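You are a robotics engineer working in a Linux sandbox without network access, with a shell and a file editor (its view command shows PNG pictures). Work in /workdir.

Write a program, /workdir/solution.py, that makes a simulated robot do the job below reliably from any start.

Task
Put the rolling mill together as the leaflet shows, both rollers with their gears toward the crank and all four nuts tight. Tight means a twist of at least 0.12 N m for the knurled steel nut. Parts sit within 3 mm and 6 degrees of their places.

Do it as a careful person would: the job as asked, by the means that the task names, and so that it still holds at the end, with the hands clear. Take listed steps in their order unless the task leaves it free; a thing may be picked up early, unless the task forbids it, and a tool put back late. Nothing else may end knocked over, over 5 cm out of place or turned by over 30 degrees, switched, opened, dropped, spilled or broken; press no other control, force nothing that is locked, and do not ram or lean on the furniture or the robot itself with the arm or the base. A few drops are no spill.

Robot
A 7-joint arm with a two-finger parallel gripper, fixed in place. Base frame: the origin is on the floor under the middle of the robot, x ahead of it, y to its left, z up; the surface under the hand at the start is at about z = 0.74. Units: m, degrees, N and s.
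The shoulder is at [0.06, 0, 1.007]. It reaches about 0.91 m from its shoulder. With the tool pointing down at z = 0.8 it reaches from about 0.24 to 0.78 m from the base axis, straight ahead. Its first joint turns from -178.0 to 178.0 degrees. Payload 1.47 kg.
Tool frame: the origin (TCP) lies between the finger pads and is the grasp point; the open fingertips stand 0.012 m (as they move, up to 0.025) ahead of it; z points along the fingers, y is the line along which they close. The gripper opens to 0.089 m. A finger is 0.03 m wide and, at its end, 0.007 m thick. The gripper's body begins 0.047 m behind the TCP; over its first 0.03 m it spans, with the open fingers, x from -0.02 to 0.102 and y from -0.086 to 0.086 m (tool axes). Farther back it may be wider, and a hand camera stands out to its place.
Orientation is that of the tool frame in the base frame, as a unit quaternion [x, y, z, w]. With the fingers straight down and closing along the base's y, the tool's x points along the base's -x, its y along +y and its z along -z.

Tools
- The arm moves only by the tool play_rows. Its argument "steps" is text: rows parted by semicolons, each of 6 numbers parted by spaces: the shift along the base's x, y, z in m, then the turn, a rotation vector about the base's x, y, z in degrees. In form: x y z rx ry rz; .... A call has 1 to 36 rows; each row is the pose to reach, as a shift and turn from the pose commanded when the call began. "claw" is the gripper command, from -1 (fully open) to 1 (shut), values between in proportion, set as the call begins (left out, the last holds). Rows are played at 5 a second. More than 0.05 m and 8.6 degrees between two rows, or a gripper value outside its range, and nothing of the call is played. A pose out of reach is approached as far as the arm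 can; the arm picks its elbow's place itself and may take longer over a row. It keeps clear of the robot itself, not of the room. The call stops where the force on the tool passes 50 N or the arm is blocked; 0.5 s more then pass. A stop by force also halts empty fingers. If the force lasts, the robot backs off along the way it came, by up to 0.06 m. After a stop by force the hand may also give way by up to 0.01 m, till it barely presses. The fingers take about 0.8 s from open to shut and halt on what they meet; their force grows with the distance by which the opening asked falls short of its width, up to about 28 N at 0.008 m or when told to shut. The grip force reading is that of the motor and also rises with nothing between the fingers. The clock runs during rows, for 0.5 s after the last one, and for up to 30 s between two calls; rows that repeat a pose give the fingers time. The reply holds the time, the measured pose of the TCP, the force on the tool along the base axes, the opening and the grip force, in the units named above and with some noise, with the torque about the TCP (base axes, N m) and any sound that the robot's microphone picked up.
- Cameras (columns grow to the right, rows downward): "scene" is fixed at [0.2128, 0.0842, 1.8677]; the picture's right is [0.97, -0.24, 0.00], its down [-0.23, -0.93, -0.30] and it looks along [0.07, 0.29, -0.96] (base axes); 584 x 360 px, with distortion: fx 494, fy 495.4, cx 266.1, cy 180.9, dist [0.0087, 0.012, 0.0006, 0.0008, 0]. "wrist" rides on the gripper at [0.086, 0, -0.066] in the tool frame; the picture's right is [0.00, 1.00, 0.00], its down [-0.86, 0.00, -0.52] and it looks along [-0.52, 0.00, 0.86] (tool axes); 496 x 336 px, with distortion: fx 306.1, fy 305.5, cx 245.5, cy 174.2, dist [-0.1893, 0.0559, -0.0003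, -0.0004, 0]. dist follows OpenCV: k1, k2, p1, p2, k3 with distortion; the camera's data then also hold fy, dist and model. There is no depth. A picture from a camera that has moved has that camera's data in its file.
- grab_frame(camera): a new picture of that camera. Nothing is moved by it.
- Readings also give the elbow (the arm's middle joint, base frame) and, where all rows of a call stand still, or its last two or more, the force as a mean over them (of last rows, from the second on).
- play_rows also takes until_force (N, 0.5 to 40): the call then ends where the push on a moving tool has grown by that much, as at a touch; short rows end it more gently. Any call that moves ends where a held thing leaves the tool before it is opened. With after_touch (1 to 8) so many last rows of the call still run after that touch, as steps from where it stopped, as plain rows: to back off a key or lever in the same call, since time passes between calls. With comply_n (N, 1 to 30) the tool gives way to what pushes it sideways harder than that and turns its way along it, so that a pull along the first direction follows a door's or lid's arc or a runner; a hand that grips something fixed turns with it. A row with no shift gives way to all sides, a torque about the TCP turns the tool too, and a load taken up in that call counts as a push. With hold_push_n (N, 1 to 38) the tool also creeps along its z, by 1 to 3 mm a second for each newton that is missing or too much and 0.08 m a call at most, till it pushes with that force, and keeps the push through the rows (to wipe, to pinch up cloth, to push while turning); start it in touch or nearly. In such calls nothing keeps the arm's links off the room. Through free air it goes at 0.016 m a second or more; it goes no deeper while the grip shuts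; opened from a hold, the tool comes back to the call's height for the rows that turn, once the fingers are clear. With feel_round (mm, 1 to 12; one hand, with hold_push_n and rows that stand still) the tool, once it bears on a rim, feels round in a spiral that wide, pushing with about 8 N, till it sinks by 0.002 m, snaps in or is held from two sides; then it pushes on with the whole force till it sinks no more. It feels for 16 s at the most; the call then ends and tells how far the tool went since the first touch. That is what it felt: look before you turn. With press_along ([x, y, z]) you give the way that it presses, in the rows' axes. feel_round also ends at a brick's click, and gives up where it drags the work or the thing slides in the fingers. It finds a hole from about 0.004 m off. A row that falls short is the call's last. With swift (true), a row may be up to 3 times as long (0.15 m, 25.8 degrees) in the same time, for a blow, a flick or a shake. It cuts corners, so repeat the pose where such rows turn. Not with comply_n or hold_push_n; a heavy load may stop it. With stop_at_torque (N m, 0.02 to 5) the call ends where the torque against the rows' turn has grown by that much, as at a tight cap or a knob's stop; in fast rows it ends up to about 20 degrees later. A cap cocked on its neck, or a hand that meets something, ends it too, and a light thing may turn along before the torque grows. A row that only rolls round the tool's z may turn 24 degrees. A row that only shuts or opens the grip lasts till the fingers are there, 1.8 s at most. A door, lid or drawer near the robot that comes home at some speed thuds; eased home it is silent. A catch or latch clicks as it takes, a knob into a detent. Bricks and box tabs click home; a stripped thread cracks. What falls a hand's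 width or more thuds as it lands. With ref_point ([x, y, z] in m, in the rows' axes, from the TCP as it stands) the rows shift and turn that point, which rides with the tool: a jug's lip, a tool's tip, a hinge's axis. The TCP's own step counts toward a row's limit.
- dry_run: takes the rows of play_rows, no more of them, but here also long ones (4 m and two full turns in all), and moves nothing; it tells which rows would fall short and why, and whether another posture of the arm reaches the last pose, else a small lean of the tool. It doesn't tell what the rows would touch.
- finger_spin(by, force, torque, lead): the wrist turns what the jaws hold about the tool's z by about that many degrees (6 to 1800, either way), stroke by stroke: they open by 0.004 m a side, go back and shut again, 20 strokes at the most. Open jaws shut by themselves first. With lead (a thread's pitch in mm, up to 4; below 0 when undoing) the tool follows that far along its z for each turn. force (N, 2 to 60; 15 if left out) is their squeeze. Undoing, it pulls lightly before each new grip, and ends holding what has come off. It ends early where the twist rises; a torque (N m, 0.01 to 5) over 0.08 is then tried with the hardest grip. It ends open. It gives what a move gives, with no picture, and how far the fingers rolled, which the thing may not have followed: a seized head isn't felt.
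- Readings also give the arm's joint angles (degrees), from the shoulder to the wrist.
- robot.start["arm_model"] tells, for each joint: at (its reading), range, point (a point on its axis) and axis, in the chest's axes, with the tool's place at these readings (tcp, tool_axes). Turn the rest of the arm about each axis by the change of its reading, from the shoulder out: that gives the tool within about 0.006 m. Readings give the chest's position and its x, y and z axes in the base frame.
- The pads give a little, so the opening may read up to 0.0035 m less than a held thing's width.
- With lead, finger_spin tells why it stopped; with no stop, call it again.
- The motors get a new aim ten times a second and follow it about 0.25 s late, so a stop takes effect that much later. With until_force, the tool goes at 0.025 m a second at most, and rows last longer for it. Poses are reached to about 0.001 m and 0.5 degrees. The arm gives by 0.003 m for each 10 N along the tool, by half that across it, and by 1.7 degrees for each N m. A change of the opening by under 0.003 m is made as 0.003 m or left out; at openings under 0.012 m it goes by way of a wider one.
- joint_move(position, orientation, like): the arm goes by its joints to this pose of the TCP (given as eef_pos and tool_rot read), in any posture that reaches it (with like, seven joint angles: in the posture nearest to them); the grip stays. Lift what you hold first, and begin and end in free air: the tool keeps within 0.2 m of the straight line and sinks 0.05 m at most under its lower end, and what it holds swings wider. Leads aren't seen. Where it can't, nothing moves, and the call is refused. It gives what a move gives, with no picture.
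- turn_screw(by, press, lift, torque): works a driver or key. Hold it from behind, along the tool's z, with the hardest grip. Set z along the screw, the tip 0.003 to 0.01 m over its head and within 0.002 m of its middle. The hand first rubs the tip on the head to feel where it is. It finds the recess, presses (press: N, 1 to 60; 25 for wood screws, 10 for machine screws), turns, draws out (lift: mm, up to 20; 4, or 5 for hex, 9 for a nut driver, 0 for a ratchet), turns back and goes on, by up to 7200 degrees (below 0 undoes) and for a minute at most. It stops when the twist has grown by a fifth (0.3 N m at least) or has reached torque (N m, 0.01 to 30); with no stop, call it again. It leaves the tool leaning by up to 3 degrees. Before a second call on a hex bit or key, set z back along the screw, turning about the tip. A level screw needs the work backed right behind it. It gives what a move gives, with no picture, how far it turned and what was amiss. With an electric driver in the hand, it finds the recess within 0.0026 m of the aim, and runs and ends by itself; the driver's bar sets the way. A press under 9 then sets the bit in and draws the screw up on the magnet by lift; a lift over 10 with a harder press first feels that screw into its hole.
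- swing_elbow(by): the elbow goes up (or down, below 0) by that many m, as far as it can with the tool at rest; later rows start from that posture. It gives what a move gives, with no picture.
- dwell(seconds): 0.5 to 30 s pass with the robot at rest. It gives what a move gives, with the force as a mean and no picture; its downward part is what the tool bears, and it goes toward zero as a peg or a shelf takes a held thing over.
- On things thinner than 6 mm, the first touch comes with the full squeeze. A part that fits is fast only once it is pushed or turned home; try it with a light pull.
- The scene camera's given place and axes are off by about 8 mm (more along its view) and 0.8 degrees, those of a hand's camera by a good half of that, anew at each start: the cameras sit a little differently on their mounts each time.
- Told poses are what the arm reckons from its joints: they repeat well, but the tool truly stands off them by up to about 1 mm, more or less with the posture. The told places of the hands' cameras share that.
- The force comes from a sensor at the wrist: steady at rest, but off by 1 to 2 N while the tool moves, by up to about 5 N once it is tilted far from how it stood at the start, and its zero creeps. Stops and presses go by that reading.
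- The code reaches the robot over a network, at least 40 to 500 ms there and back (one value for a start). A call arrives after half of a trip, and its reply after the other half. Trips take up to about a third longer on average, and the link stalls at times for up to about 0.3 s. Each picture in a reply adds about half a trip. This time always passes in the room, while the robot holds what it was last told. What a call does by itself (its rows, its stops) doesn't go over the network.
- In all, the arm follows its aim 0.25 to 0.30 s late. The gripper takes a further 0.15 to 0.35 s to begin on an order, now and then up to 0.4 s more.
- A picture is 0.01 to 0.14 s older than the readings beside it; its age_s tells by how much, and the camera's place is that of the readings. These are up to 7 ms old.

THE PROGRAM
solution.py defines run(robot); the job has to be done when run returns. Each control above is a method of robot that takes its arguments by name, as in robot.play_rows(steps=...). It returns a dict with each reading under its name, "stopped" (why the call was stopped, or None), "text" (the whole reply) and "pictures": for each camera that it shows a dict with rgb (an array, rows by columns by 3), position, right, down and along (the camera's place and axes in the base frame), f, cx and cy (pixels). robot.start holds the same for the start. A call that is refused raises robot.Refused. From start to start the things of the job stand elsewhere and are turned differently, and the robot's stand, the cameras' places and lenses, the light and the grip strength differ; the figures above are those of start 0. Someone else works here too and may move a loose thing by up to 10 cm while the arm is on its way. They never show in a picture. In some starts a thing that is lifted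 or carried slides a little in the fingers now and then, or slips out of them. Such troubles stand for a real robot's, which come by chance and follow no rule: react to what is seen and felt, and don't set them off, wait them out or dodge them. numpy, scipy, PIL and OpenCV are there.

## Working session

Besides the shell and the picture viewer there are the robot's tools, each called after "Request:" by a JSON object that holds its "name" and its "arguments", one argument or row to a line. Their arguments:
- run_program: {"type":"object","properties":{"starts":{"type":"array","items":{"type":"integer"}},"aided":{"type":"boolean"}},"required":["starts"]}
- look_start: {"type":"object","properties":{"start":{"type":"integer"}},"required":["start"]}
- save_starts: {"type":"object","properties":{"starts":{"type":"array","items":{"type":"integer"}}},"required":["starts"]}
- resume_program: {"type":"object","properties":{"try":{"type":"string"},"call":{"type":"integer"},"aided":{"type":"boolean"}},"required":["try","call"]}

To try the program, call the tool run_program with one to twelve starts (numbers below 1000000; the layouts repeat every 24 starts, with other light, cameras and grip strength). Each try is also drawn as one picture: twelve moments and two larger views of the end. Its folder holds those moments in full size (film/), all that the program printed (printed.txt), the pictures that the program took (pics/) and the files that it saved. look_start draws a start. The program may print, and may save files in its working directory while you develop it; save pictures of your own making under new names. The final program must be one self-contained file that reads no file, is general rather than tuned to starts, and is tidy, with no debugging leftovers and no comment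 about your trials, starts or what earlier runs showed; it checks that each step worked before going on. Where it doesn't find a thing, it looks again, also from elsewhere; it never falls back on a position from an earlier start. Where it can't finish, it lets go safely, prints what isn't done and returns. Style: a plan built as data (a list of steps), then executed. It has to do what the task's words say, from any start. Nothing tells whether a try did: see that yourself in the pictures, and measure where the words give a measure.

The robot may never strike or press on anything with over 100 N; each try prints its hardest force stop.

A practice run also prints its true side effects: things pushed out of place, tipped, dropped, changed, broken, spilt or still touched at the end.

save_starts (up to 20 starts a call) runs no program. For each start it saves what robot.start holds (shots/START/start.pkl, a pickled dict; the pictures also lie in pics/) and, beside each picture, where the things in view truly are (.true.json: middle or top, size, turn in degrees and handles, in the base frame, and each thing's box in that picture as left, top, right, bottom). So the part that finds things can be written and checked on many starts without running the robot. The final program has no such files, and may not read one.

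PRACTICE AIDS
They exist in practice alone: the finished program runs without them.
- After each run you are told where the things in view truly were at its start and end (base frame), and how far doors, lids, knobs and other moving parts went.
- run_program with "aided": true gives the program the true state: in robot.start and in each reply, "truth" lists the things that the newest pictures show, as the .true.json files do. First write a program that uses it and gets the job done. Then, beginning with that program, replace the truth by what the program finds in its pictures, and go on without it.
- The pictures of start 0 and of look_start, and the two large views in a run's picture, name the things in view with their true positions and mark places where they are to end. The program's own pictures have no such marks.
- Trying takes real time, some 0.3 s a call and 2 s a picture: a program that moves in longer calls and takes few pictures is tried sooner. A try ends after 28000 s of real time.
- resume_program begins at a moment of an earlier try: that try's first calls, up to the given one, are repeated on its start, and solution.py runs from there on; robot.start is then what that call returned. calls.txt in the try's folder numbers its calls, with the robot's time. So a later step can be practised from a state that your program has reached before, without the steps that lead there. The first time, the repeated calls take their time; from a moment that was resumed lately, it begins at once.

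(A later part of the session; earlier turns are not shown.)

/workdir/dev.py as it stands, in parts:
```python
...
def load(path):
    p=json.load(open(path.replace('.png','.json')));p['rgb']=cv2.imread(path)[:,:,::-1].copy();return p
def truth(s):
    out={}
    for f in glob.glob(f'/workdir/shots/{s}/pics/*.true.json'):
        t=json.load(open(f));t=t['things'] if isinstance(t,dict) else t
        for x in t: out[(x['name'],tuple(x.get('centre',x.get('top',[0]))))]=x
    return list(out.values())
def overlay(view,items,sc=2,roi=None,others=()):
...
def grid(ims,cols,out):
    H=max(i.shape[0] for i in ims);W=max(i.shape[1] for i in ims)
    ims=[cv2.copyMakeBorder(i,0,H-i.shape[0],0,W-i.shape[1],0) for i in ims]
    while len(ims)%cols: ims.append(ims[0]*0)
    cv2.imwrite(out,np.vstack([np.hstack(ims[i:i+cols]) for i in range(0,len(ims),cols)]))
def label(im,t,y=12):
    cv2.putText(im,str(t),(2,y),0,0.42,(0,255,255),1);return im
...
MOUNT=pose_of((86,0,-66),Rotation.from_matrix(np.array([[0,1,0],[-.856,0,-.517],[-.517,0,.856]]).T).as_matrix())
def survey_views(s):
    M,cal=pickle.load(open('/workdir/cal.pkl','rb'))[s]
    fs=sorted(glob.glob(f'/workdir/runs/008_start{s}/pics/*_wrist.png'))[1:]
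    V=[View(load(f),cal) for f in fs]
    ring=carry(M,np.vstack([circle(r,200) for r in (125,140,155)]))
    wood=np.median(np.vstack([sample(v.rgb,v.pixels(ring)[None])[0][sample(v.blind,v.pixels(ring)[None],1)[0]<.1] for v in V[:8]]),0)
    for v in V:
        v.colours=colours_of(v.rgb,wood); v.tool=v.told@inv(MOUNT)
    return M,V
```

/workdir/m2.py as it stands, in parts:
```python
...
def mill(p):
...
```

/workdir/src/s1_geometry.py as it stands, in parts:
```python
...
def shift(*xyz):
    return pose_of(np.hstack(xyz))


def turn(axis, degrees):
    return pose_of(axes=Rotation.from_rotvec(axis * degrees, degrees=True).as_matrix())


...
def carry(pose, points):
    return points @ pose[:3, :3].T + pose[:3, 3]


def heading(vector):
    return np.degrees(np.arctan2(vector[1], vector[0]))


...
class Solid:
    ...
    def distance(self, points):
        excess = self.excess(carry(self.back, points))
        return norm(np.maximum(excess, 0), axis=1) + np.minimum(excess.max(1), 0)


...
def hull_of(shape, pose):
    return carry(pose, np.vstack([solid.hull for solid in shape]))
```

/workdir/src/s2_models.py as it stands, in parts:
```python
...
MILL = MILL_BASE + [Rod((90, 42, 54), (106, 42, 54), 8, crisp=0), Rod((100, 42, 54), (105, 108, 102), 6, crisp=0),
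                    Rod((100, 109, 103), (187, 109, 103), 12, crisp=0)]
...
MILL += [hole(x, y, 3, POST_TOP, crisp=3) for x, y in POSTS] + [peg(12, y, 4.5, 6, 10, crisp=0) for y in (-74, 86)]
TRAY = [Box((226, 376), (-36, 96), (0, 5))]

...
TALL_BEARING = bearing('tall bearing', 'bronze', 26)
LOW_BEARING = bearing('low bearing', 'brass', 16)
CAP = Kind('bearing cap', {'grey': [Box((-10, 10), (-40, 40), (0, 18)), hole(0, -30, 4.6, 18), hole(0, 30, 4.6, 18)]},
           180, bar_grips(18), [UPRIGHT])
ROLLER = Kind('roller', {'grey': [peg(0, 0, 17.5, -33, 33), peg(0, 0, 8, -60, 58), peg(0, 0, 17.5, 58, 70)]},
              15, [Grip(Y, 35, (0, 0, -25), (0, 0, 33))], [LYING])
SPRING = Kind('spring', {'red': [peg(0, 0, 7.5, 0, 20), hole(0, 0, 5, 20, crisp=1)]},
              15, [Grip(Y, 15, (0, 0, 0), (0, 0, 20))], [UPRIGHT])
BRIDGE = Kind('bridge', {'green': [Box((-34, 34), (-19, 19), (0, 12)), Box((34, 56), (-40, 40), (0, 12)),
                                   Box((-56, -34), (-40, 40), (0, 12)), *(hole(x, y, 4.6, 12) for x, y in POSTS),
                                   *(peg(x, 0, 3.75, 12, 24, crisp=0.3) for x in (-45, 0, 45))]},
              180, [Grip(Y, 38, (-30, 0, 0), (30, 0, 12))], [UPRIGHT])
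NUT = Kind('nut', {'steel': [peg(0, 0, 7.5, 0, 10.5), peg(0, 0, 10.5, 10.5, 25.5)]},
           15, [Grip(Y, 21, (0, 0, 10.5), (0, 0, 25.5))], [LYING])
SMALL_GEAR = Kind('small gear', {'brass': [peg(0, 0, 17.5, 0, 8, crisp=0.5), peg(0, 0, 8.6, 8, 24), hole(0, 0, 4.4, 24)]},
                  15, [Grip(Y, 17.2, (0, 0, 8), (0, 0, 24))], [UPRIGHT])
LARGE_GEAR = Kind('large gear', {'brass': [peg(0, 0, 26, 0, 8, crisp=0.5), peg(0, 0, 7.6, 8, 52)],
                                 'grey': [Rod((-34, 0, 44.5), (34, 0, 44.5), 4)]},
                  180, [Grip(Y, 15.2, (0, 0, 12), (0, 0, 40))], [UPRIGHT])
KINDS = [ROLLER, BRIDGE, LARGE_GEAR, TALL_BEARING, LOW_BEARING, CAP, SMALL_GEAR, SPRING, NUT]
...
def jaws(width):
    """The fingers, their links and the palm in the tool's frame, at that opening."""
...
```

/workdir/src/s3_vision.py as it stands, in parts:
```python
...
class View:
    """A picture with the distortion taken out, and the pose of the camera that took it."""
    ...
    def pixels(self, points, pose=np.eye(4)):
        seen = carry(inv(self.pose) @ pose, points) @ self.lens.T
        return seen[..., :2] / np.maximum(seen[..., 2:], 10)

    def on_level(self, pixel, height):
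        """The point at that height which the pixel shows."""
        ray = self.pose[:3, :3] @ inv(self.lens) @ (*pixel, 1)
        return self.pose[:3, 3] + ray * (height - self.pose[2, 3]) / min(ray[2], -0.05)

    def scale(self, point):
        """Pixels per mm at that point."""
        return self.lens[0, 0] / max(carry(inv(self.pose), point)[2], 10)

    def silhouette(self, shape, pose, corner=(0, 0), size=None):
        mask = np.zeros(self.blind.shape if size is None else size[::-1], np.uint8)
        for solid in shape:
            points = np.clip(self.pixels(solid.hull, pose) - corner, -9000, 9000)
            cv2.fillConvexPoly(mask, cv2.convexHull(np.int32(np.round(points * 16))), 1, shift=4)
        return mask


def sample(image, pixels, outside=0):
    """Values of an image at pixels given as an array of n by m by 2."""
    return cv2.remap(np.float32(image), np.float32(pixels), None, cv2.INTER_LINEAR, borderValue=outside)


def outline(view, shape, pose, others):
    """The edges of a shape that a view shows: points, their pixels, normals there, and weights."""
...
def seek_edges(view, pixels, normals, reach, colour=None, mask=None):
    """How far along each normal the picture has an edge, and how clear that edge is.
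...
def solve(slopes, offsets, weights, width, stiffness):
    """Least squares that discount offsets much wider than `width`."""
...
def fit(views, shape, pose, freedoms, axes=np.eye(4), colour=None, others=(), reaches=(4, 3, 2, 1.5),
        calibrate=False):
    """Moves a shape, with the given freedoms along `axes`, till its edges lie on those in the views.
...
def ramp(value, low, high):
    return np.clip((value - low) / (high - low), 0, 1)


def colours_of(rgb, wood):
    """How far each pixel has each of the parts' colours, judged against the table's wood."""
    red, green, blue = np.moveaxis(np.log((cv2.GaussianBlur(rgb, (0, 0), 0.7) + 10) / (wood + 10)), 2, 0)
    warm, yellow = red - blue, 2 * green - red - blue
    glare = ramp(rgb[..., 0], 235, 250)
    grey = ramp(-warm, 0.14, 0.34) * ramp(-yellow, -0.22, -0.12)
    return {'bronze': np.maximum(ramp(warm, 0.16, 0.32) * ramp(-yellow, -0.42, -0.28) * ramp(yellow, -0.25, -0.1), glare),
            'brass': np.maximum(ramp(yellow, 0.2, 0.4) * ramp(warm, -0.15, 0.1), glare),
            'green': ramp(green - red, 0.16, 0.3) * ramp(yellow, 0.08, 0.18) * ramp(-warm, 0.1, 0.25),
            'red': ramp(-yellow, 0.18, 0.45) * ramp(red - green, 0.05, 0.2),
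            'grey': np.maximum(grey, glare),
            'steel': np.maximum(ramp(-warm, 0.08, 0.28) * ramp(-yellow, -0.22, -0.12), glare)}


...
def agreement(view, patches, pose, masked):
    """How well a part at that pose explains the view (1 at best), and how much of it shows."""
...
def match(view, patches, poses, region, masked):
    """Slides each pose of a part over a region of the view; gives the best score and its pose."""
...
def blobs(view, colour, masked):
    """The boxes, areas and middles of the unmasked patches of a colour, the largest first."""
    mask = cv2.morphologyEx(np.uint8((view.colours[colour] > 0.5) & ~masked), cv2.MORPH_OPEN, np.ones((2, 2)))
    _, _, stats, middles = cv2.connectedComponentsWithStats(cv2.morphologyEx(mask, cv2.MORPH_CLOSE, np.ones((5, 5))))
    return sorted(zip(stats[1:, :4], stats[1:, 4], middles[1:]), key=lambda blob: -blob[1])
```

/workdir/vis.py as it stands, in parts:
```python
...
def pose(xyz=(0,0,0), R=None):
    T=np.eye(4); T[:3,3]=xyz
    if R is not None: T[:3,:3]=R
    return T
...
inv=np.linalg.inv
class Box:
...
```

View /workdir/v/a.png

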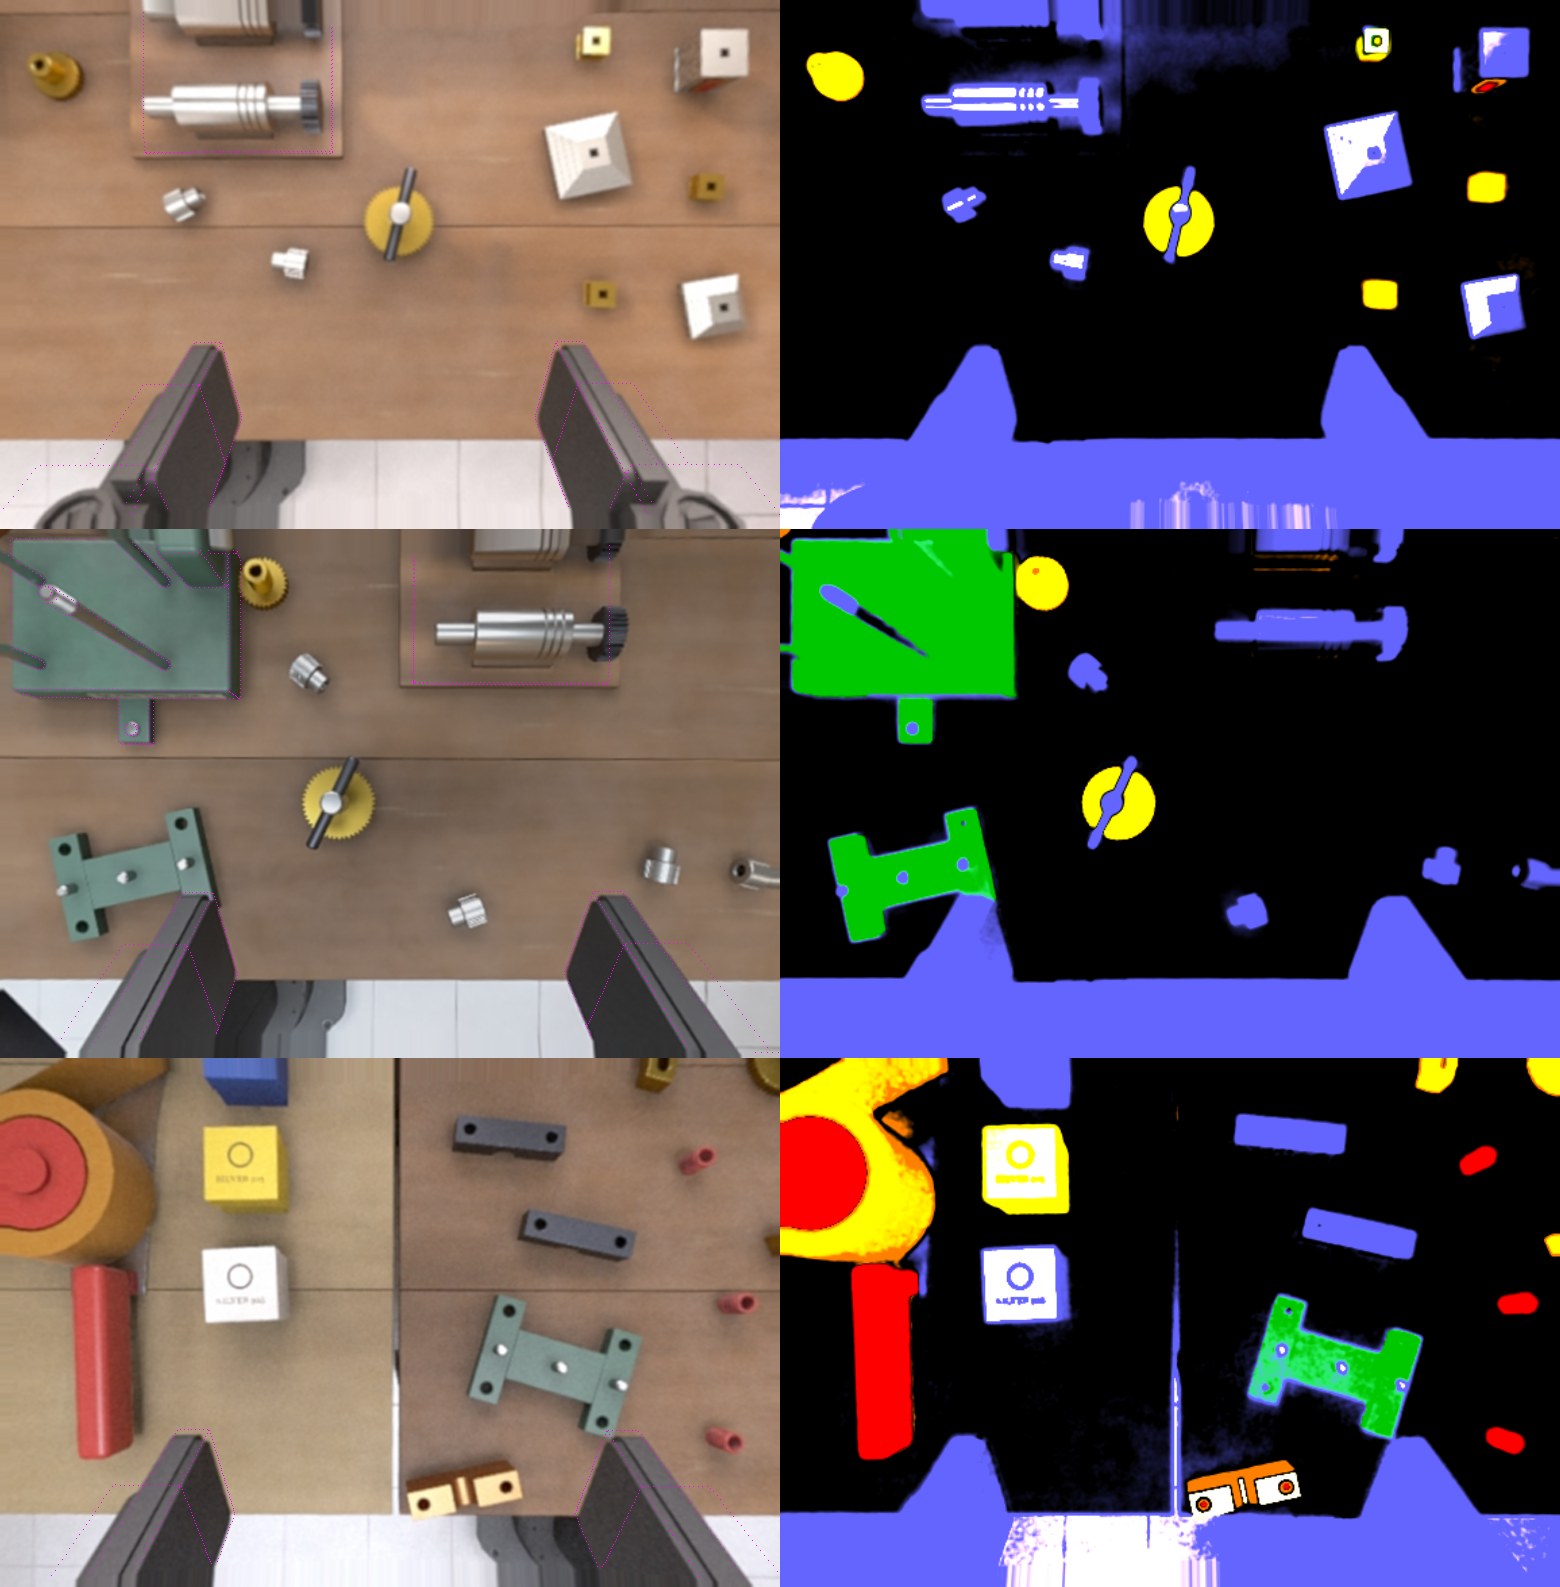

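```bash
cd /workdir && cat > t4.py <<'E'
from dev import *
ims=[]
for s in range(12):
    M,V=survey_views(s)
    # top-down mosaic on the table plane
    uu,ww=np.meshgrid(np.arange(-560,640,3.),np.arange(400,-320,-3.))
    P=carry(M,np.dstack([uu,ww,0*uu]))
    acc=np.zeros(uu.shape+(3,));best=np.full(uu.shape,1e9)
    for v in V[8:]:
        uv=v.pixels(P);m=v.blind|(cv2.dilate(v.silhouette(jaws(89),v.tool),np.ones((9,9)))>0)
        d=norm(P[...,:2]-v.pose[:2,3],axis=2)+1e9*(sample(m,uv,1)>.1)
        k=d<best;acc[k]=sample(v.rgb,uv)[k];best[k]=d[k]
    im=np.uint8(np.clip(acc[...,::-1]*1.3,0,255)).copy()
    for u in range(-500,601,100): im[::4,(u+560)//3]=(255,255,0) if u else 255
    for w in range(-300,400,100): im[(400-w)//3,::4]=(255,255,0) if w else 255
    ims.append(label(im,s))
grid(ims,4,'v/a.png')
E
python3 t4.py
```

```text
(no output)
```

View /workdir/v/a.png

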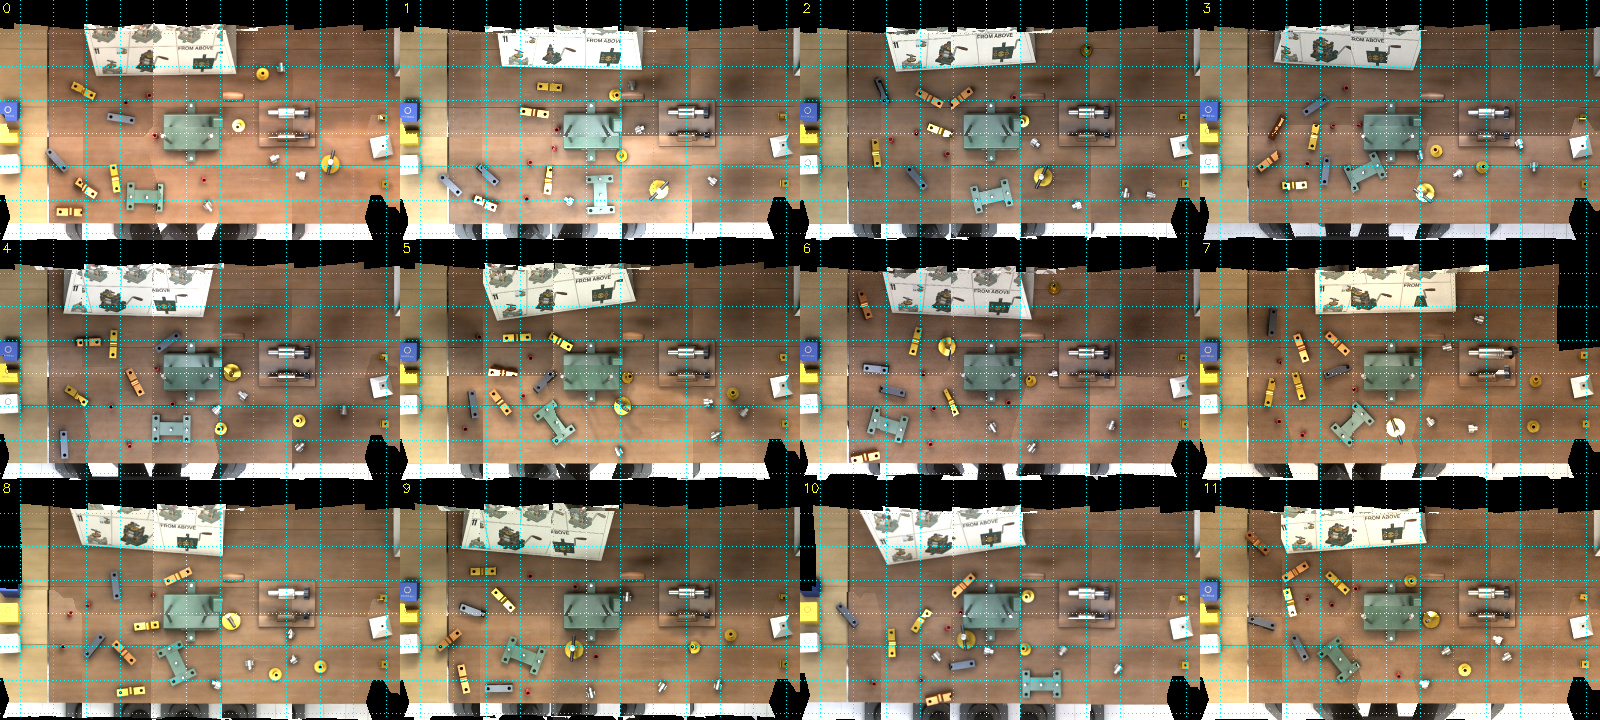

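```bash
cd /workdir && cat >> dev.py <<'E'
def faces(obs,shape,reach=2,colour=None,pose_free=''):
    """obs: list of (view,pose,others). Offsets of each solid's faces (outward +), robust LS."""
    for i,so in enumerate(shape):
        A=[];b=[];W=[]
        for v,T,others in obs:
            keep=[s.crisp for s in shape]
            for s in shape:s.crisp=0
            so.crisp=1
            pts,px,n,w=outline(v,shape,T,others)
            for s,k in zip(shape,keep):s.crisp=k
            if len(pts)<3: continue
            off,cl=seek_edges(v,px,n,reach,colour,v.silhouette(shape,T) if colour else None)
            L=carry(so.back,pts);D=[]
            if isinstance(so,Box):
                for a in range(3):
                    for sg in(-1,1): D.append((abs(L[:,a]-sg*so.half[a])<1e-6)[:,None]*np.eye(3)[a]*sg)
            else:
                D=[L*(1,1,0)/so.half[0],(abs(L[:,2]+so.half[2])<1e-6)[:,None]*-Z,(abs(L[:,2]-so.half[2])<1e-6)[:,None]*Z,0*L+X,0*L+Y]
            A.append(np.array([((v.pixels(pts+.01*d@so.frame[:3,:3].T,T)-px)*n).sum(1)/.01 for d in D]).T);b.append(off);W.append(cl)
        if not A: continue
        A=np.vstack(A);b=np.concatenate(b);W=np.concatenate(W)
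        x=solve(A,b,W,reach/3,.3)
        print(' ',type(so).__name__,so.frame[:3,3],so.half,'d(-x+x-y+y-z+z)' if isinstance(so,Box) else 'd(r,bot,top,x,y)',x,'n',len(b),'res %.2f'%np.median(abs(b-A@x)))
E
cat > t5.py <<'E'
from dev import *
ims=[];obs=[]
for s in range(12):
    M,V=survey_views(s)
    lean=20
    sheet=[Box((-210,210),(0,1),(0,300))]
    aim=carry(M,np.array([0,110,0.]));v=min(V[8:],key=lambda v:norm(v.pose[:2,3]-aim[:2]))
    masked=v.blind|(v.silhouette(jaws(89),v.tool)>0)
    t0=time.time()
    P=[M@shift(-80,190,0)@turn(Z,a)@turn(X,-lean) for a in range(-12,13,4)]
    c=v.pixels(hull_of(sheet,P[3]));c=(c.min(0)+c.max(0))/2
    sc,T=match(v,{'grey':sheet},P,(int(c[0])-150,int(c[1])-60,300,120),masked)
    far=[v for v in V[8:] if carry(inv(M),v.pose[:3,3])[1]>0]+V[:8]
    T,sh=fit(far,sheet,T,'xyc',colour='grey',reaches=(12,8,6))
    for it in range(2): T,sh=fit(far,sheet,T,'xyca',axes=M@turn(Z,heading((inv(M)@T)[:3,0])),colour='grey',reaches=(6,4,3))
    print(s,round(sc,2),(inv(M)@T)[:3,3],Rotation.from_matrix((inv(M)@T)[:3,:3]).as_euler('ZYX',degrees=True),round(sh,2),round(time.time()-t0,1))
    obs+=[(v,T,()) for v in far]
    if s in(2,6,7):
        ims.append(overlay(v,[(sheet,T)],.9))
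        ims.append(overlay(View(load(f'runs/008_start{s}/pics/000_scene.png')),[(sheet,T),(MILL,M)],1.2))
faces(obs,sheet,4,'grey')
grid(ims,2,'v/a.png')
E
python3 t5.py
```

```text
0 0.02 [ 641.39 -108.04    0.  ] [  7.94   0.   -23.27] 0.4 0.3
1 0.0 [435.9  -87.97  -0.  ] [-12.59   0.01 -21.49] 0.09 0.4
2 0.0 [ 534.25 -200.11    0.  ] [-14.22   0.18  -0.5 ] 0.25 0.3
3 0.0 [394.12 -95.35  -0.  ] [-10.34  -0.   -19.53] 0.07 0.3
4 0.01 [662.66 -85.26   0.  ] [ 13.75   0.02 -18.02] 0.22 0.3
5 0.03 [ 636.63 -119.41   -0.  ] [ -1.55   0.19 -13.41] 0.16 0.3
6 0.0 [ 585.54 -242.37    0.  ] [-17.48   0.07  -7.23] 0.47 0.3
7 0.0 [ 527.27 -190.56    0.  ] [-9.77 -0.05 -0.76] 0.31 0.3
8 0.0 [376.04 -83.79   0.  ] [-11.55   0.   -19.42] 0.06 0.3
9 0.0 [393.84 -71.99   0.  ] [-11.58  -0.   -19.78] 0.09 0.3
10 0.0 [335.79 -33.2    0.  ] [ -9.69   0.   -20.2 ] 0.05 0.4
11 0.0 [413.36 -52.17  -0.  ] [ -7.69   0.01 -20.75] 0.09 0.3
  Box [  0.    0.5 150. ] [210.    0.5 150. ] d(-x+x-y+y-z+z) [-0.12  0.38 -0.01  0.03 -0.25  0.01] n 7330 res 1.12
```

View /workdir/v/a.png

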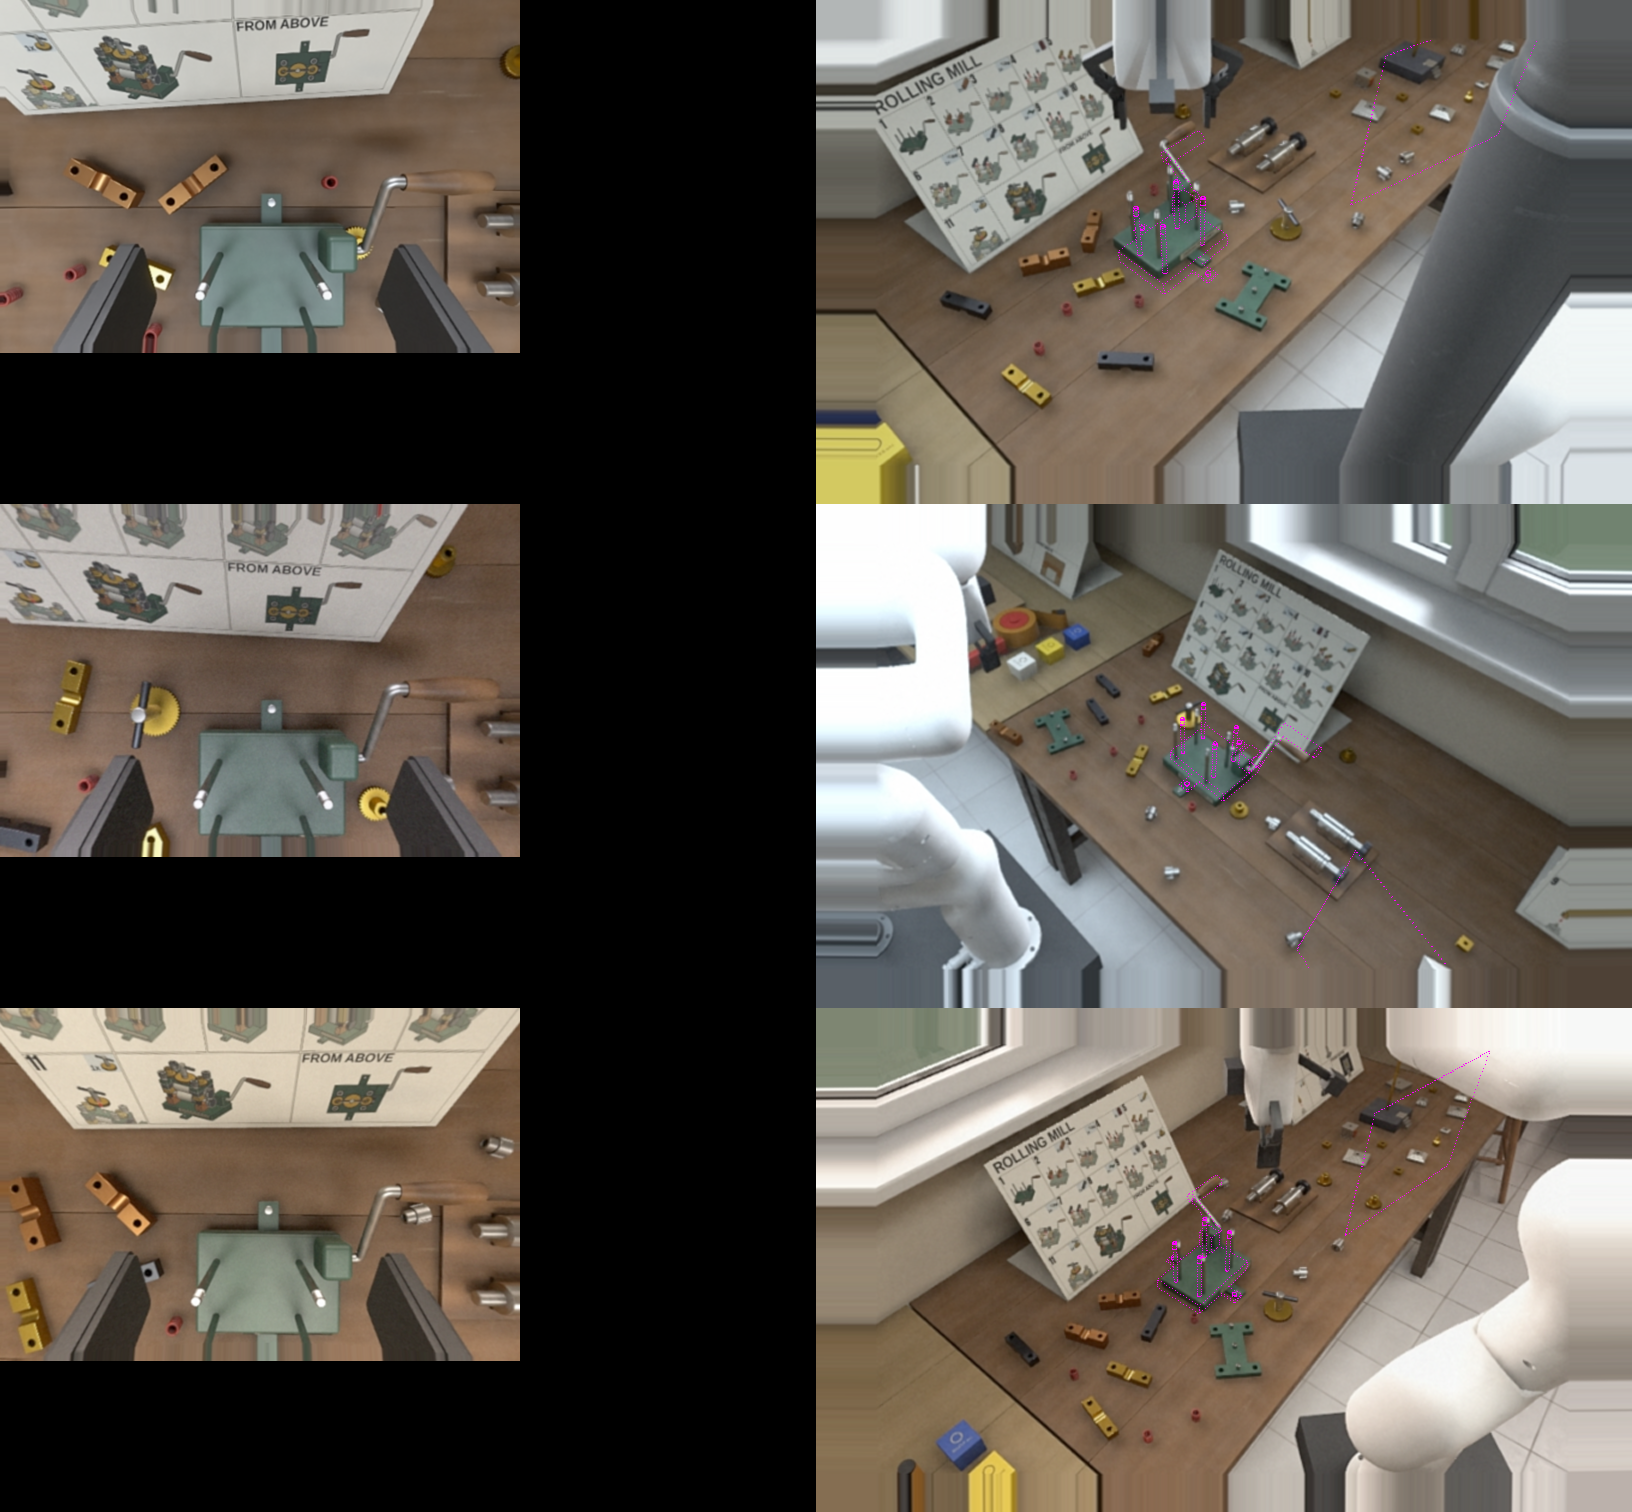

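```bash
cd /workdir && cat > t5.py <<'E'
from dev import *
ims=[];obs=[]
for s in range(12):
    M,V=survey_views(s)
    lean=20
    sheet=[Box((-210,210),(0,1),(0,300))]
    t0=time.time()
    g=np.stack(np.meshgrid(np.arange(-480,400,2.),np.arange(100,320,2.),0),-1)[:,:,0]
    tot=0;cnt=0
    for v in V[8:]:
        uv=v.pixels(g,M);ok=1-sample(v.blind|(cv2.dilate(v.silhouette(jaws(89),v.tool),np.ones((9,9)))>0),uv,1)
        tot=tot+ok*sample(v.colours['grey'],uv);cnt=cnt+ok
    m=cv2.morphologyEx(np.uint8(tot>0.6*cnt+.1),cv2.MORPH_OPEN,np.ones((15,15)))
    n,lab,st,_=cv2.connectedComponentsWithStats(m);pts=g[lab==1+st[1:,4].argmax()]
    a,b=(pts[(pts@(k,1,0)).argmin()] for k in(.5,-.5))
    T=M@shift((a+b)/2)@turn(Z,heading(b-a))@turn(X,-lean);T0=T
    far=[v for v in V[8:] if carry(inv(M),v.pose[:3,3])[1]>0]+V[:8]
    T,sh=fit(far,sheet,T,'xyc',colour='grey',reaches=(12,8,6))
    for it in range(2): T,sh=fit(far,sheet,T,'xyca',axes=M@turn(Z,heading((inv(M)@T)[:3,0])),colour='grey',reaches=(6,4,3))
    print(s,(a+b)/2,round(norm(b-a)),round(heading(b-a),1),(inv(M)@T)[:3,3],Rotation.from_matrix((inv(M)@T)[:3,:3]).as_euler('ZYX',degrees=True),round(sh,2),round(time.time()-t0,1))
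    obs+=[(v,T,()) for v in far]
    if s in(6,7):
        v=View(load(f'runs/008_start{s}/pics/000_scene.png'))
        ims.append(overlay(v,[(sheet,T),([Box((-210,210),(0,150),(0,1))],T@turn(X,lean)),(MILL,M)],2,(*v.pixels(np.array([0,0,120.]),T),260,240)))
faces(obs,sheet,4,'grey')
grid(ims,2,'v/a.png')
E
python3 t5.py
```

```text
0 [-64. 182.   0.] 420 -0.5 [-61.28 177.03   0.  ] [  0.89  -0.   -28.31] 0.56 0.3
1 [-77. 200.   0.] 226 -1.0 [-77.49 198.58  -0.  ] [ -1.44  -0.   -19.81] 0.34 0.2
2 [-71. 222.   0.] 426 -2.2 [-62.45 200.8    0.  ] [  3.73   0.05 -26.48] 0.45 0.2
3 [-130.  224.    0.] 416 -8.3 [-132.24  202.85   -0.  ] [ -3.15   0.12 -27.85] 0.54 0.2
4 [-134.  176.    0.] 332 -1.4 [-146.9   175.23    0.  ] [ -1.26  -0.   -20.09] 0.4 0.2
5 [-72. 209.   0.] 424 2.4 [-60.69 189.25   0.  ] [  8.05   0.14 -27.07] 0.5 0.3
6 [-42. 173.   0.] 348 -2.3 [-44.7  172.73   0.  ] [ -2.58  -0.   -21.93] 0.33 0.2
7 [ 14. 235.   0.] 383 6.9 [ 12.04 233.72   0.  ] [  7.53   0.   -22.1 ] 0.1 0.2
8 [-109.  202.    0.] 429 -7.0 [-105.27  189.91    0.  ] [ -4.52  -0.01 -28.16] 0.59 0.2
9 [-129.  176.    0.] 343 -4.7 [-132.11  174.63    0.  ] [ -4.81   0.   -19.12] 0.38 0.3
10 [-105.  196.    0.] 426 2.7 [-89.8 176.9   0. ] [  8.63   0.01 -27.87] 0.51 0.2
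11 [-60. 200.   0.] 353 3.9 [-69.35 198.68   0.  ] [  4.47   0.   -18.53] 0.46 0.2
  Box [  0.    0.5 150. ] [210.    0.5 150. ] d(-x+x-y+y-z+z) [-0.16 -0.47  2.16 -0.36 -1.95  0.  ] n 18289 res 0.52
```

View /workdir/v/a.png

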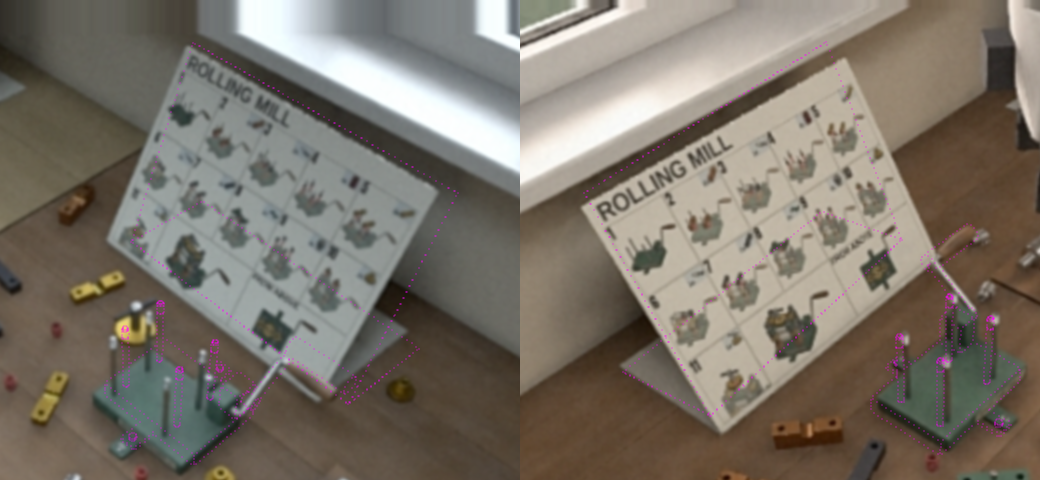

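```bash
cd /workdir && python3 - <<'E'
s=open('src/s3_vision.py').read()
s=s.replace("""            'grey': np.maximum(grey, glare),
""","""            'grey': np.maximum(grey, glare),
            'paper': ramp(-warm, 0.1, 0.25),
""")
open('src/s3_vision.py','w').write(s)
s=open('src/s2_models.py').read()
s=s.replace("TRAY = [Box((226, 376), (-36, 96), (0, 5))]","""TRAY = [Box((218, 382), (-40, 100), (0, 5))]
TRAY_LIFT = 7.5
SHEET, SHEET_FOOT, SHEET_LEAN = [Box((-210, 210), (0, 1), (0, 297))], [Box((-210, 210), (0, 160), (0, 2))], 28
BENCH = Box((-495, 555), (-275, 380), (-50, 200))""")
open('src/s2_models.py','w').write(s)
E
cat > src/s4_bench.py <<'E'


# --------------------------------------------------------------------- what is on the bench

@dataclass(eq=False)
class Part:
    kind: Kind
    pose: np.ndarray
    score: float = 1.0
    sharpness: float = 0.0

    @property
    def middle(self):
        points = hull_of(self.kind.shape, self.pose)
        return (points.min(0) + points.max(0)) / 2


def grown(mask, pixels):
    return cv2.dilate(mask, np.ones((3, 3)), iterations=pixels) > 0


class Bench:
    """The mill, the things that stand fixed round it, and the parts as they were last seen."""

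    def __init__(self, mill):
        self.mill, self.level = mill, mill[2, 3]
        self.fixtures = [(MILL, mill)]
        self.fitted, self.loose = [], []

    def things(self, but=None):
        return self.fixtures + [(part.kind.shape, part.pose) for part in self.fitted + self.loose if part is not but]

    def masked(self, view, but=None):
        """The pixels that tell nothing about a part: off the picture, or on the hand or a known thing."""
        mask = view.blind | grown(view.silhouette(*view.hand), 4)
        for shape, pose in self.things(but):
            if view.sees(hull_of(shape, pose)):
                mask = mask | grown(view.silhouette(shape, pose), 2)
        return mask

    def find_leaflet(self, views):
        """Places the leaflet by the two corners on which it stands."""
        grid = np.stack(np.meshgrid(np.arange(-480, 400, 2.0), np.arange(110, 320, 2.0), 0), -1)[:, :, 0]
        votes = 0
        for view in views:
            votes += sample(np.where(self.masked(view), 0, view.colours['paper'] - 0.5), view.pixels(grid, self.mill))
        paper = cv2.morphologyEx(np.uint8(votes > 0), cv2.MORPH_OPEN, np.ones((2, 2)))
        paper = cv2.morphologyEx(cv2.morphologyEx(paper, cv2.MORPH_CLOSE, np.ones((3, 3))), cv2.MORPH_OPEN, np.ones((3, 3)))
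        count, labels, stats, _ = cv2.connectedComponentsWithStats(paper)
        if count < 2:
            return False
        points = grid[labels == 1 + stats[1:, 4].argmax()]
        left, right = (points[(points @ (side, 1, 0)).argmin()] for side in (0.6, -0.6))
        sheet = self.mill @ shift((left + right) / 2) @ turn(Z, heading(right - left)) @ turn(X, -SHEET_LEAN)
        sheet, share = fit(views, SHEET, sheet, 'xyc', colour='paper', reaches=(12, 8, 6, 4, 3))
        print((left+right)/2,round(norm(right-left)),round(heading(right-left),1),(inv(self.mill)@sheet)[:3,3],round(heading((inv(self.mill)@sheet)[:3,0]),1),round(share,2))
        self.fixtures += [(SHEET, sheet), (SHEET_FOOT, sheet @ turn(X, SHEET_LEAN))]
        return True

    def support(self, kind, point):
        """The height from which a part at that place rests."""
        on_tray = kind is ROLLER and TRAY[0].distance(carry(inv(self.mill), point)[None] * (1, 1, 0))[0] <= 0
        return self.level + TRAY_LIFT * on_tray

    def settle(self, view, part, reaches=(3, 2, 1.5)):
        """Fits a resting part to the view and scores it; gives how much of it shows."""
        kind = part.kind
        others = [view.hand] + [thing for thing in self.things(part) if norm(thing[1][:3, 3] - part.middle) < 250]
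        freedoms = 'xy' if kind.symmetry < 90 and abs(part.pose[2, 2]) > 0.99 else 'xyc'
        part.pose, _ = fit([view], kind.shape, part.pose, freedoms, colour=kind.colour, others=others, reaches=reaches)
        part.score, shown = agreement(view, kind.patches, part.pose, self.masked(view, part))
        part.sharpness = view.scale(part.middle) * shown ** 2
        return shown

    def sight(self, view, kind, blob, masked):
        """The part of that kind which best explains a patch of its colour, or None."""
        region, area, middle = blob
        spot = view.on_level(middle, self.level + 10)
        if BENCH.distance(carry(inv(self.mill), spot)[None])[0] > 0:
            return None
        poses = []
        for rest in kind.rests:
            turns = kind.symmetry if abs(rest[2, 2]) > 0.99 else 360
            rest = shift(-hull_of(kind.shape, rest).mean(0) * (1, 1, 0)) @ rest
            poses += [shift(spot[:2], self.support(kind, spot)) @ turn(Z, yaw) @ rest for yaw in range(0, turns - 5, 10)]
        if not 0.3 < area / max(view.silhouette(kind.patches[kind.colour], poses[0]).sum(), 1) < 8:
            return None
        score, pose = match(view, kind.patches, poses, region, masked)
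        if score < 0.4:
            return None
        part = Part(kind, pose)
        return part if self.settle(view, part, (5, 3, 2, 1.5)) > 0.6 and part.score > LIKELY else None

    def update(self, view):
        """Checks the loose parts that the view shows, drops those that are gone and adds new ones."""
        for part in list(self.loose):
            if not view.sees(hull_of(part.kind.shape, part.pose)):
                continue
            _, shown = agreement(view, part.kind.patches, part.pose, self.masked(view, part))
            if shown > 0.6:
                seen = Part(part.kind, part.pose)
                self.loose.remove(part)
                self.settle(view, seen)
                if seen.score > LIKELY - 0.1:
                    self.loose.append(seen if seen.sharpness > 0.9 * part.sharpness else part)
        masked = self.masked(view)
        for kind in KINDS:
            pending = blobs(view, kind.colour, masked)
            while pending:
                part = self.sight(view, kind, pending.pop(0), masked)
                if part:
                    self.loose.append(part)
                    masked = self.masked(view)
                    pending = blobs(view, kind.colour, masked)


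LIKELY = 0.55
E
python3 - <<'E'
s=open('/workdir/src/s3_vision.py').read()
s=s.replace('''    def silhouette(self''','''    def sees(self, points):
        """Whether the box round these points overlaps the picture."""
        ahead = carry(inv(self.pose), points)[:, 2].max() > 20
        pixels = self.pixels(points)
        return ahead and (pixels.max(0) > 0).all() and (pixels.min(0) < self.blind.shape[::-1]).all()

    def silhouette(self''')
open('/workdir/src/s3_vision.py','w').write(s)
s=open('/workdir/dev.py').read()
s=s.replace("v.tool=v.told@inv(MOUNT)","v.tool=v.told@inv(MOUNT); v.hand=(jaws(89),v.tool)")
s+='''
NAMES={'tall bronze bearing':TALL_BEARING,'low brass bearing':LOW_BEARING,'dark bearing cap':CAP,'red spring':SPRING,'small brass gear':SMALL_GEAR,'large gear with handle':LARGE_GEAR,'green top bridge':BRIDGE,'steel roller':ROLLER}
'''
open('/workdir/dev.py','w').write(s)
E
cat > t6.py <<'E'
from dev import *
out={}
for s in [int(a) for a in sys.argv[1:]] or range(12):
    M,V=survey_views(s);t0=time.time()
    b=Bench(M);b.find_leaflet(V[8:])
    for v in V[8:]+V[:8]: b.update(v)
    left=list(b.loose);msg=[];err=[]
    for t in truth(s):
        k=NAMES[t['name']];c=np.array(t['centre'])*1000
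        p=min([p for p in left if p.kind is k],key=lambda p:norm((p.middle-c)[:2]),default=None)
        if p is None or norm((p.middle-c)[:2])>10: msg.append(('MISS',k.name,carry(inv(M),c).round()));continue
        left.remove(p);e=norm((p.middle-c)[:2]);a=(heading(p.pose[:3,0])-t['yaw']+90)%180-90 if k.symmetry==180 else 0
        err.append(e)
        if e>2.5 or abs(a)>3 or p.score<.7: msg.append((k.name,round(e,1),round(a,1),round(p.score,2)))
    print(s,'t',round(time.time()-t0,1),'err %.1f'%np.median(err),*msg,'| nuts',[round(float(p.score),2) for p in left if p.kind is NUT],'| extra',[(p.kind.name,carry(inv(M),p.middle).round(),round(float(p.score),2)) for p in left if p.kind is not NUT])
    out[s]=(M,b.fixtures[1][1],[(KINDS.index(p.kind),p.pose) for p in b.loose])
if len(out)==12: pickle.dump(out,open('parts.pkl','wb'))
E
python3 t6.py 2>&1 | sed 's/np.float64//g'
```

```text
[-60. 179.   0.] 420 0.8 [-61.73 176.65   0.  ] 0.8 0.81
0 t 4.7 err 1.7 ('bearing cap', (3.0), (0.7), np.float32(0.78)) ('tall bearing', (0.7), (-0.6), np.float32(0.69)) ('bearing cap', (7.0), (-0.5), np.float32(0.59)) ('roller', (2.9), 0, np.float32(0.6)) ('roller', (5.5), 0, np.float32(0.77)) ('large gear', (1.2), (-0.2), np.float32(0.6)) | nuts [0.79, 0.69, 0.74, 0.76] | extra []
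[-45. 200.   0.] 418 -1.6 [-45.   196.71   0.  ] -1.5 0.67
1 t 6.5 err 1.4 ('bearing cap', (2.1), (-0.8), np.float32(0.68)) ('low bearing', (2.7), (-0.0), np.float32(0.87)) ('MISS', 'roller', array([304.,  -6.,  24.])) ('MISS', 'roller', array([305.,  68.,  24.])) ('spring', (2.7), 0, np.float32(0.81)) ('large gear', (1.4), (0.1), np.float32(0.55)) | nuts [0.81, 0.71, 0.73, 0.75] | extra [('low bearing', array([-212., -278.,    8.]), 0.71)]
[-62. 203.   0.] 421 3.5 [-62.84 199.94   0.  ] 3.7 0.66
2 t 5.8 err 2.2 ('tall bearing', (3.6), (-0.0), np.float32(0.88)) ('bearing cap', (2.8), (-0.5), np.float32(0.62)) ('tall bearing', (2.6), (-0.2), np.float32(0.87)) ('low bearing', (2.5), (-0.2), np.float32(0.6)) ('MISS', 'bearing cap', array([-315.,  127.,    8.])) ('MISS', 'roller', array([304.,  -6.,  24.])) ('MISS', 'roller', array([304.,  68.,  24.])) ('spring', (2.6), 0, np.float32(0.78)) ('spring', (3.1), 0, np.float32(0.85)) ('large gear', (2.2), (0.6), np.float32(0.63)) | nuts [0.8, 0.73, 0.74, 0.56, 0.77, 0.6] | extra [('bearing cap', array([  70., -277.,    9.]), 0.54)]
[-130.  206.    0.] 421 -3.3 [-132.41  202.17    0.  ] -3.3 0.77
3 t 6.4 err 1.8 ('bearing cap', (1.7), (0.0), np.float32(0.61)) ('bearing cap', (1.8), (-0.2), np.float32(0.51)) ('MISS', 'roller', array([306.,  -7.,  24.])) ('MISS', 'roller', array([306.,  67.,  24.])) ('small gear', (3.0), 0, np.float32(0.89)) ('large gear', (3.2), (-0.0), np.float32(0.59)) | nuts [0.83, 0.86, 0.85] | extra []
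[-160.  177.    0.] 416 -1.4 [-162.38  175.09    0.  ] -1.4 0.82
4 t 6.0 err 1.0 ('MISS', 'roller', array([305.,  -7.,  23.])) ('MISS', 'roller', array([305.,  67.,  23.])) ('large gear', (2.0), (0.3), np.float32(0.66)) | nuts [0.7, 0.79, 0.56, 0.59, 0.77, 0.6] | extra []
[-60. 191.   0.] 420 7.9 [-60.92 188.58   0.  ] 8.0 0.71
5 t 6.0 err 1.0 ('MISS', 'bearing cap', array([-343.,  -92.,    8.])) ('MISS', 'roller', array([305.,  -7.,  24.])) ('MISS', 'roller', array([305.,  67.,  24.])) ('large gear', (2.8), (-0.2), np.float32(0.51)) | nuts [0.85, 0.8, 0.6, 0.67, 0.71] | extra [('bearing cap', array([359., -16.,   9.]), 0.64), ('bearing cap', array([354.,  63.,   9.]), 0.63)]
[-74. 176.   0.] 420 -2.7 [-74.62 173.3    0.  ] -2.8 0.82
6 t 6.1 err 2.0 ('low bearing', (2.9), (-0.3), np.float32(0.82)) ('roller', (2.8), 0, np.float32(0.61)) ('MISS', 'roller', array([305.,  68.,  24.])) ('spring', (2.8), 0, np.float32(0.79)) ('small gear', (3.3), 0, np.float32(0.87)) ('large gear', (2.5), (-0.3), np.float32(0.68)) | nuts [0.75, 0.68, 0.8, 0.68, 0.73] | extra [('bearing cap', array([ 174., -278.,    9.]), 0.66)]
[ -2. 186.   0.] 420 1.1 [ -4.09 182.81   0.  ] 1.1 0.85
7 t 5.5 err 2.2 ('tall bearing', (3.6), (-0.2), np.float32(0.87)) ('roller', (7.6), 0, np.float32(0.62)) ('MISS', 'roller', array([303.,  68.,  23.])) ('spring', (3.0), 0, np.float32(0.79)) ('bridge', (2.7), (-0.1), np.float32(0.85)) ('small gear', (2.6), 0, np.float32(0.93)) ('MISS', 'large gear', array([  24., -159.,   24.])) | nuts [0.63, 0.6, 0.74, 0.75, 0.56] | extra [('bearing cap', array([  65., -277.,    9.]), 0.68), ('bearing cap', array([ 145., -277.,    9.]), 0.57)]
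[-102.  192.    0.] 421 -4.4 [-105.51  189.21    0.  ] -4.7 0.55
8 t 6.0 err 1.9 ('bearing cap', (3.5), (0.4), np.float32(0.71)) ('MISS', 'roller', array([306.,  -8.,  24.])) ('MISS', 'roller', array([307.,  66.,  24.])) ('spring', (2.5), 0, np.float32(0.8)) ('large gear', (2.2), (0.3), np.float32(0.52)) | nuts [0.75, 0.81, 0.62, 0.76, 0.82] | extra [('bearing cap', array([362., -17.,   9.]), 0.57), ('bearing cap', array([355.,  64.,   9.]), 0.59)]
[-166.  180.    0.] 422 -4.9 [-167.72  177.3     0.  ] -4.9 0.72
9 t 5.5 err 2.3 ('tall bearing', (2.0), (0.5), np.float32(0.59)) ('MISS', 'bearing cap', array([-263., -221.,    9.])) ('low bearing', (2.7), (-0.6), np.float32(0.82)) ('bearing cap', (3.0), (-5.3), np.float32(0.52)) ('roller', (6.4), 0, np.float32(0.69)) ('MISS', 'roller', array([305.,  67.,  25.])) ('spring', (2.9), 0, np.float32(0.76)) ('spring', (4.0), 0, np.float32(0.83)) ('bridge', (2.7), (-0.5), np.float32(0.84)) ('large gear', (2.4), (-0.3), np.float32(0.63)) | nuts [0.8, 0.59, 0.83, 0.63, 0.7, 0.7, 0.6] | extra []
[-90. 178.   0.] 420 8.2 [-90.52 177.01   0.  ] 8.3 0.56
10 t 6.2 err 1.5 ('tall bearing', (3.0), (1.6), np.float32(0.79)) ('bearing cap', (2.5), (0.5), np.float32(0.84)) ('tall bearing', (0.2), (0.6), np.float32(0.62)) ('MISS', 'roller', array([305., -10.,  24.])) ('MISS', 'roller', array([306.,  64.,  24.])) ('large gear', (1.3), (-0.2), np.float32(0.5)) | nuts [0.81, 0.55, 0.63, 0.61, 0.62, 0.76, 0.66] | extra []
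[-88. 198.   0.] 417 4.4 [-90.01 196.6    0.  ] 4.3 0.9
11 t 5.2 err 2.4 ('low bearing', (2.4), (0.1), np.float32(0.69)) ('bearing cap', (3.8), (-0.3), np.float32(0.63)) ('low bearing', (4.1), (0.1), np.float32(0.83)) ('bearing cap', (3.0), (0.1), np.float32(0.8)) ('roller', (0.6), 0, np.float32(0.64)) ('MISS', 'roller', array([304.,  67.,  24.])) ('spring', (2.9), 0, np.float32(0.83)) ('spring', (3.0), 0, np.float32(0.84)) ('bridge', (3.0), (-0.1), np.float32(0.88)) ('large gear', (0.9), (-1.3), np.float32(0.54)) | nuts [0.74, 0.69, 0.73, 0.73] | extra []
```

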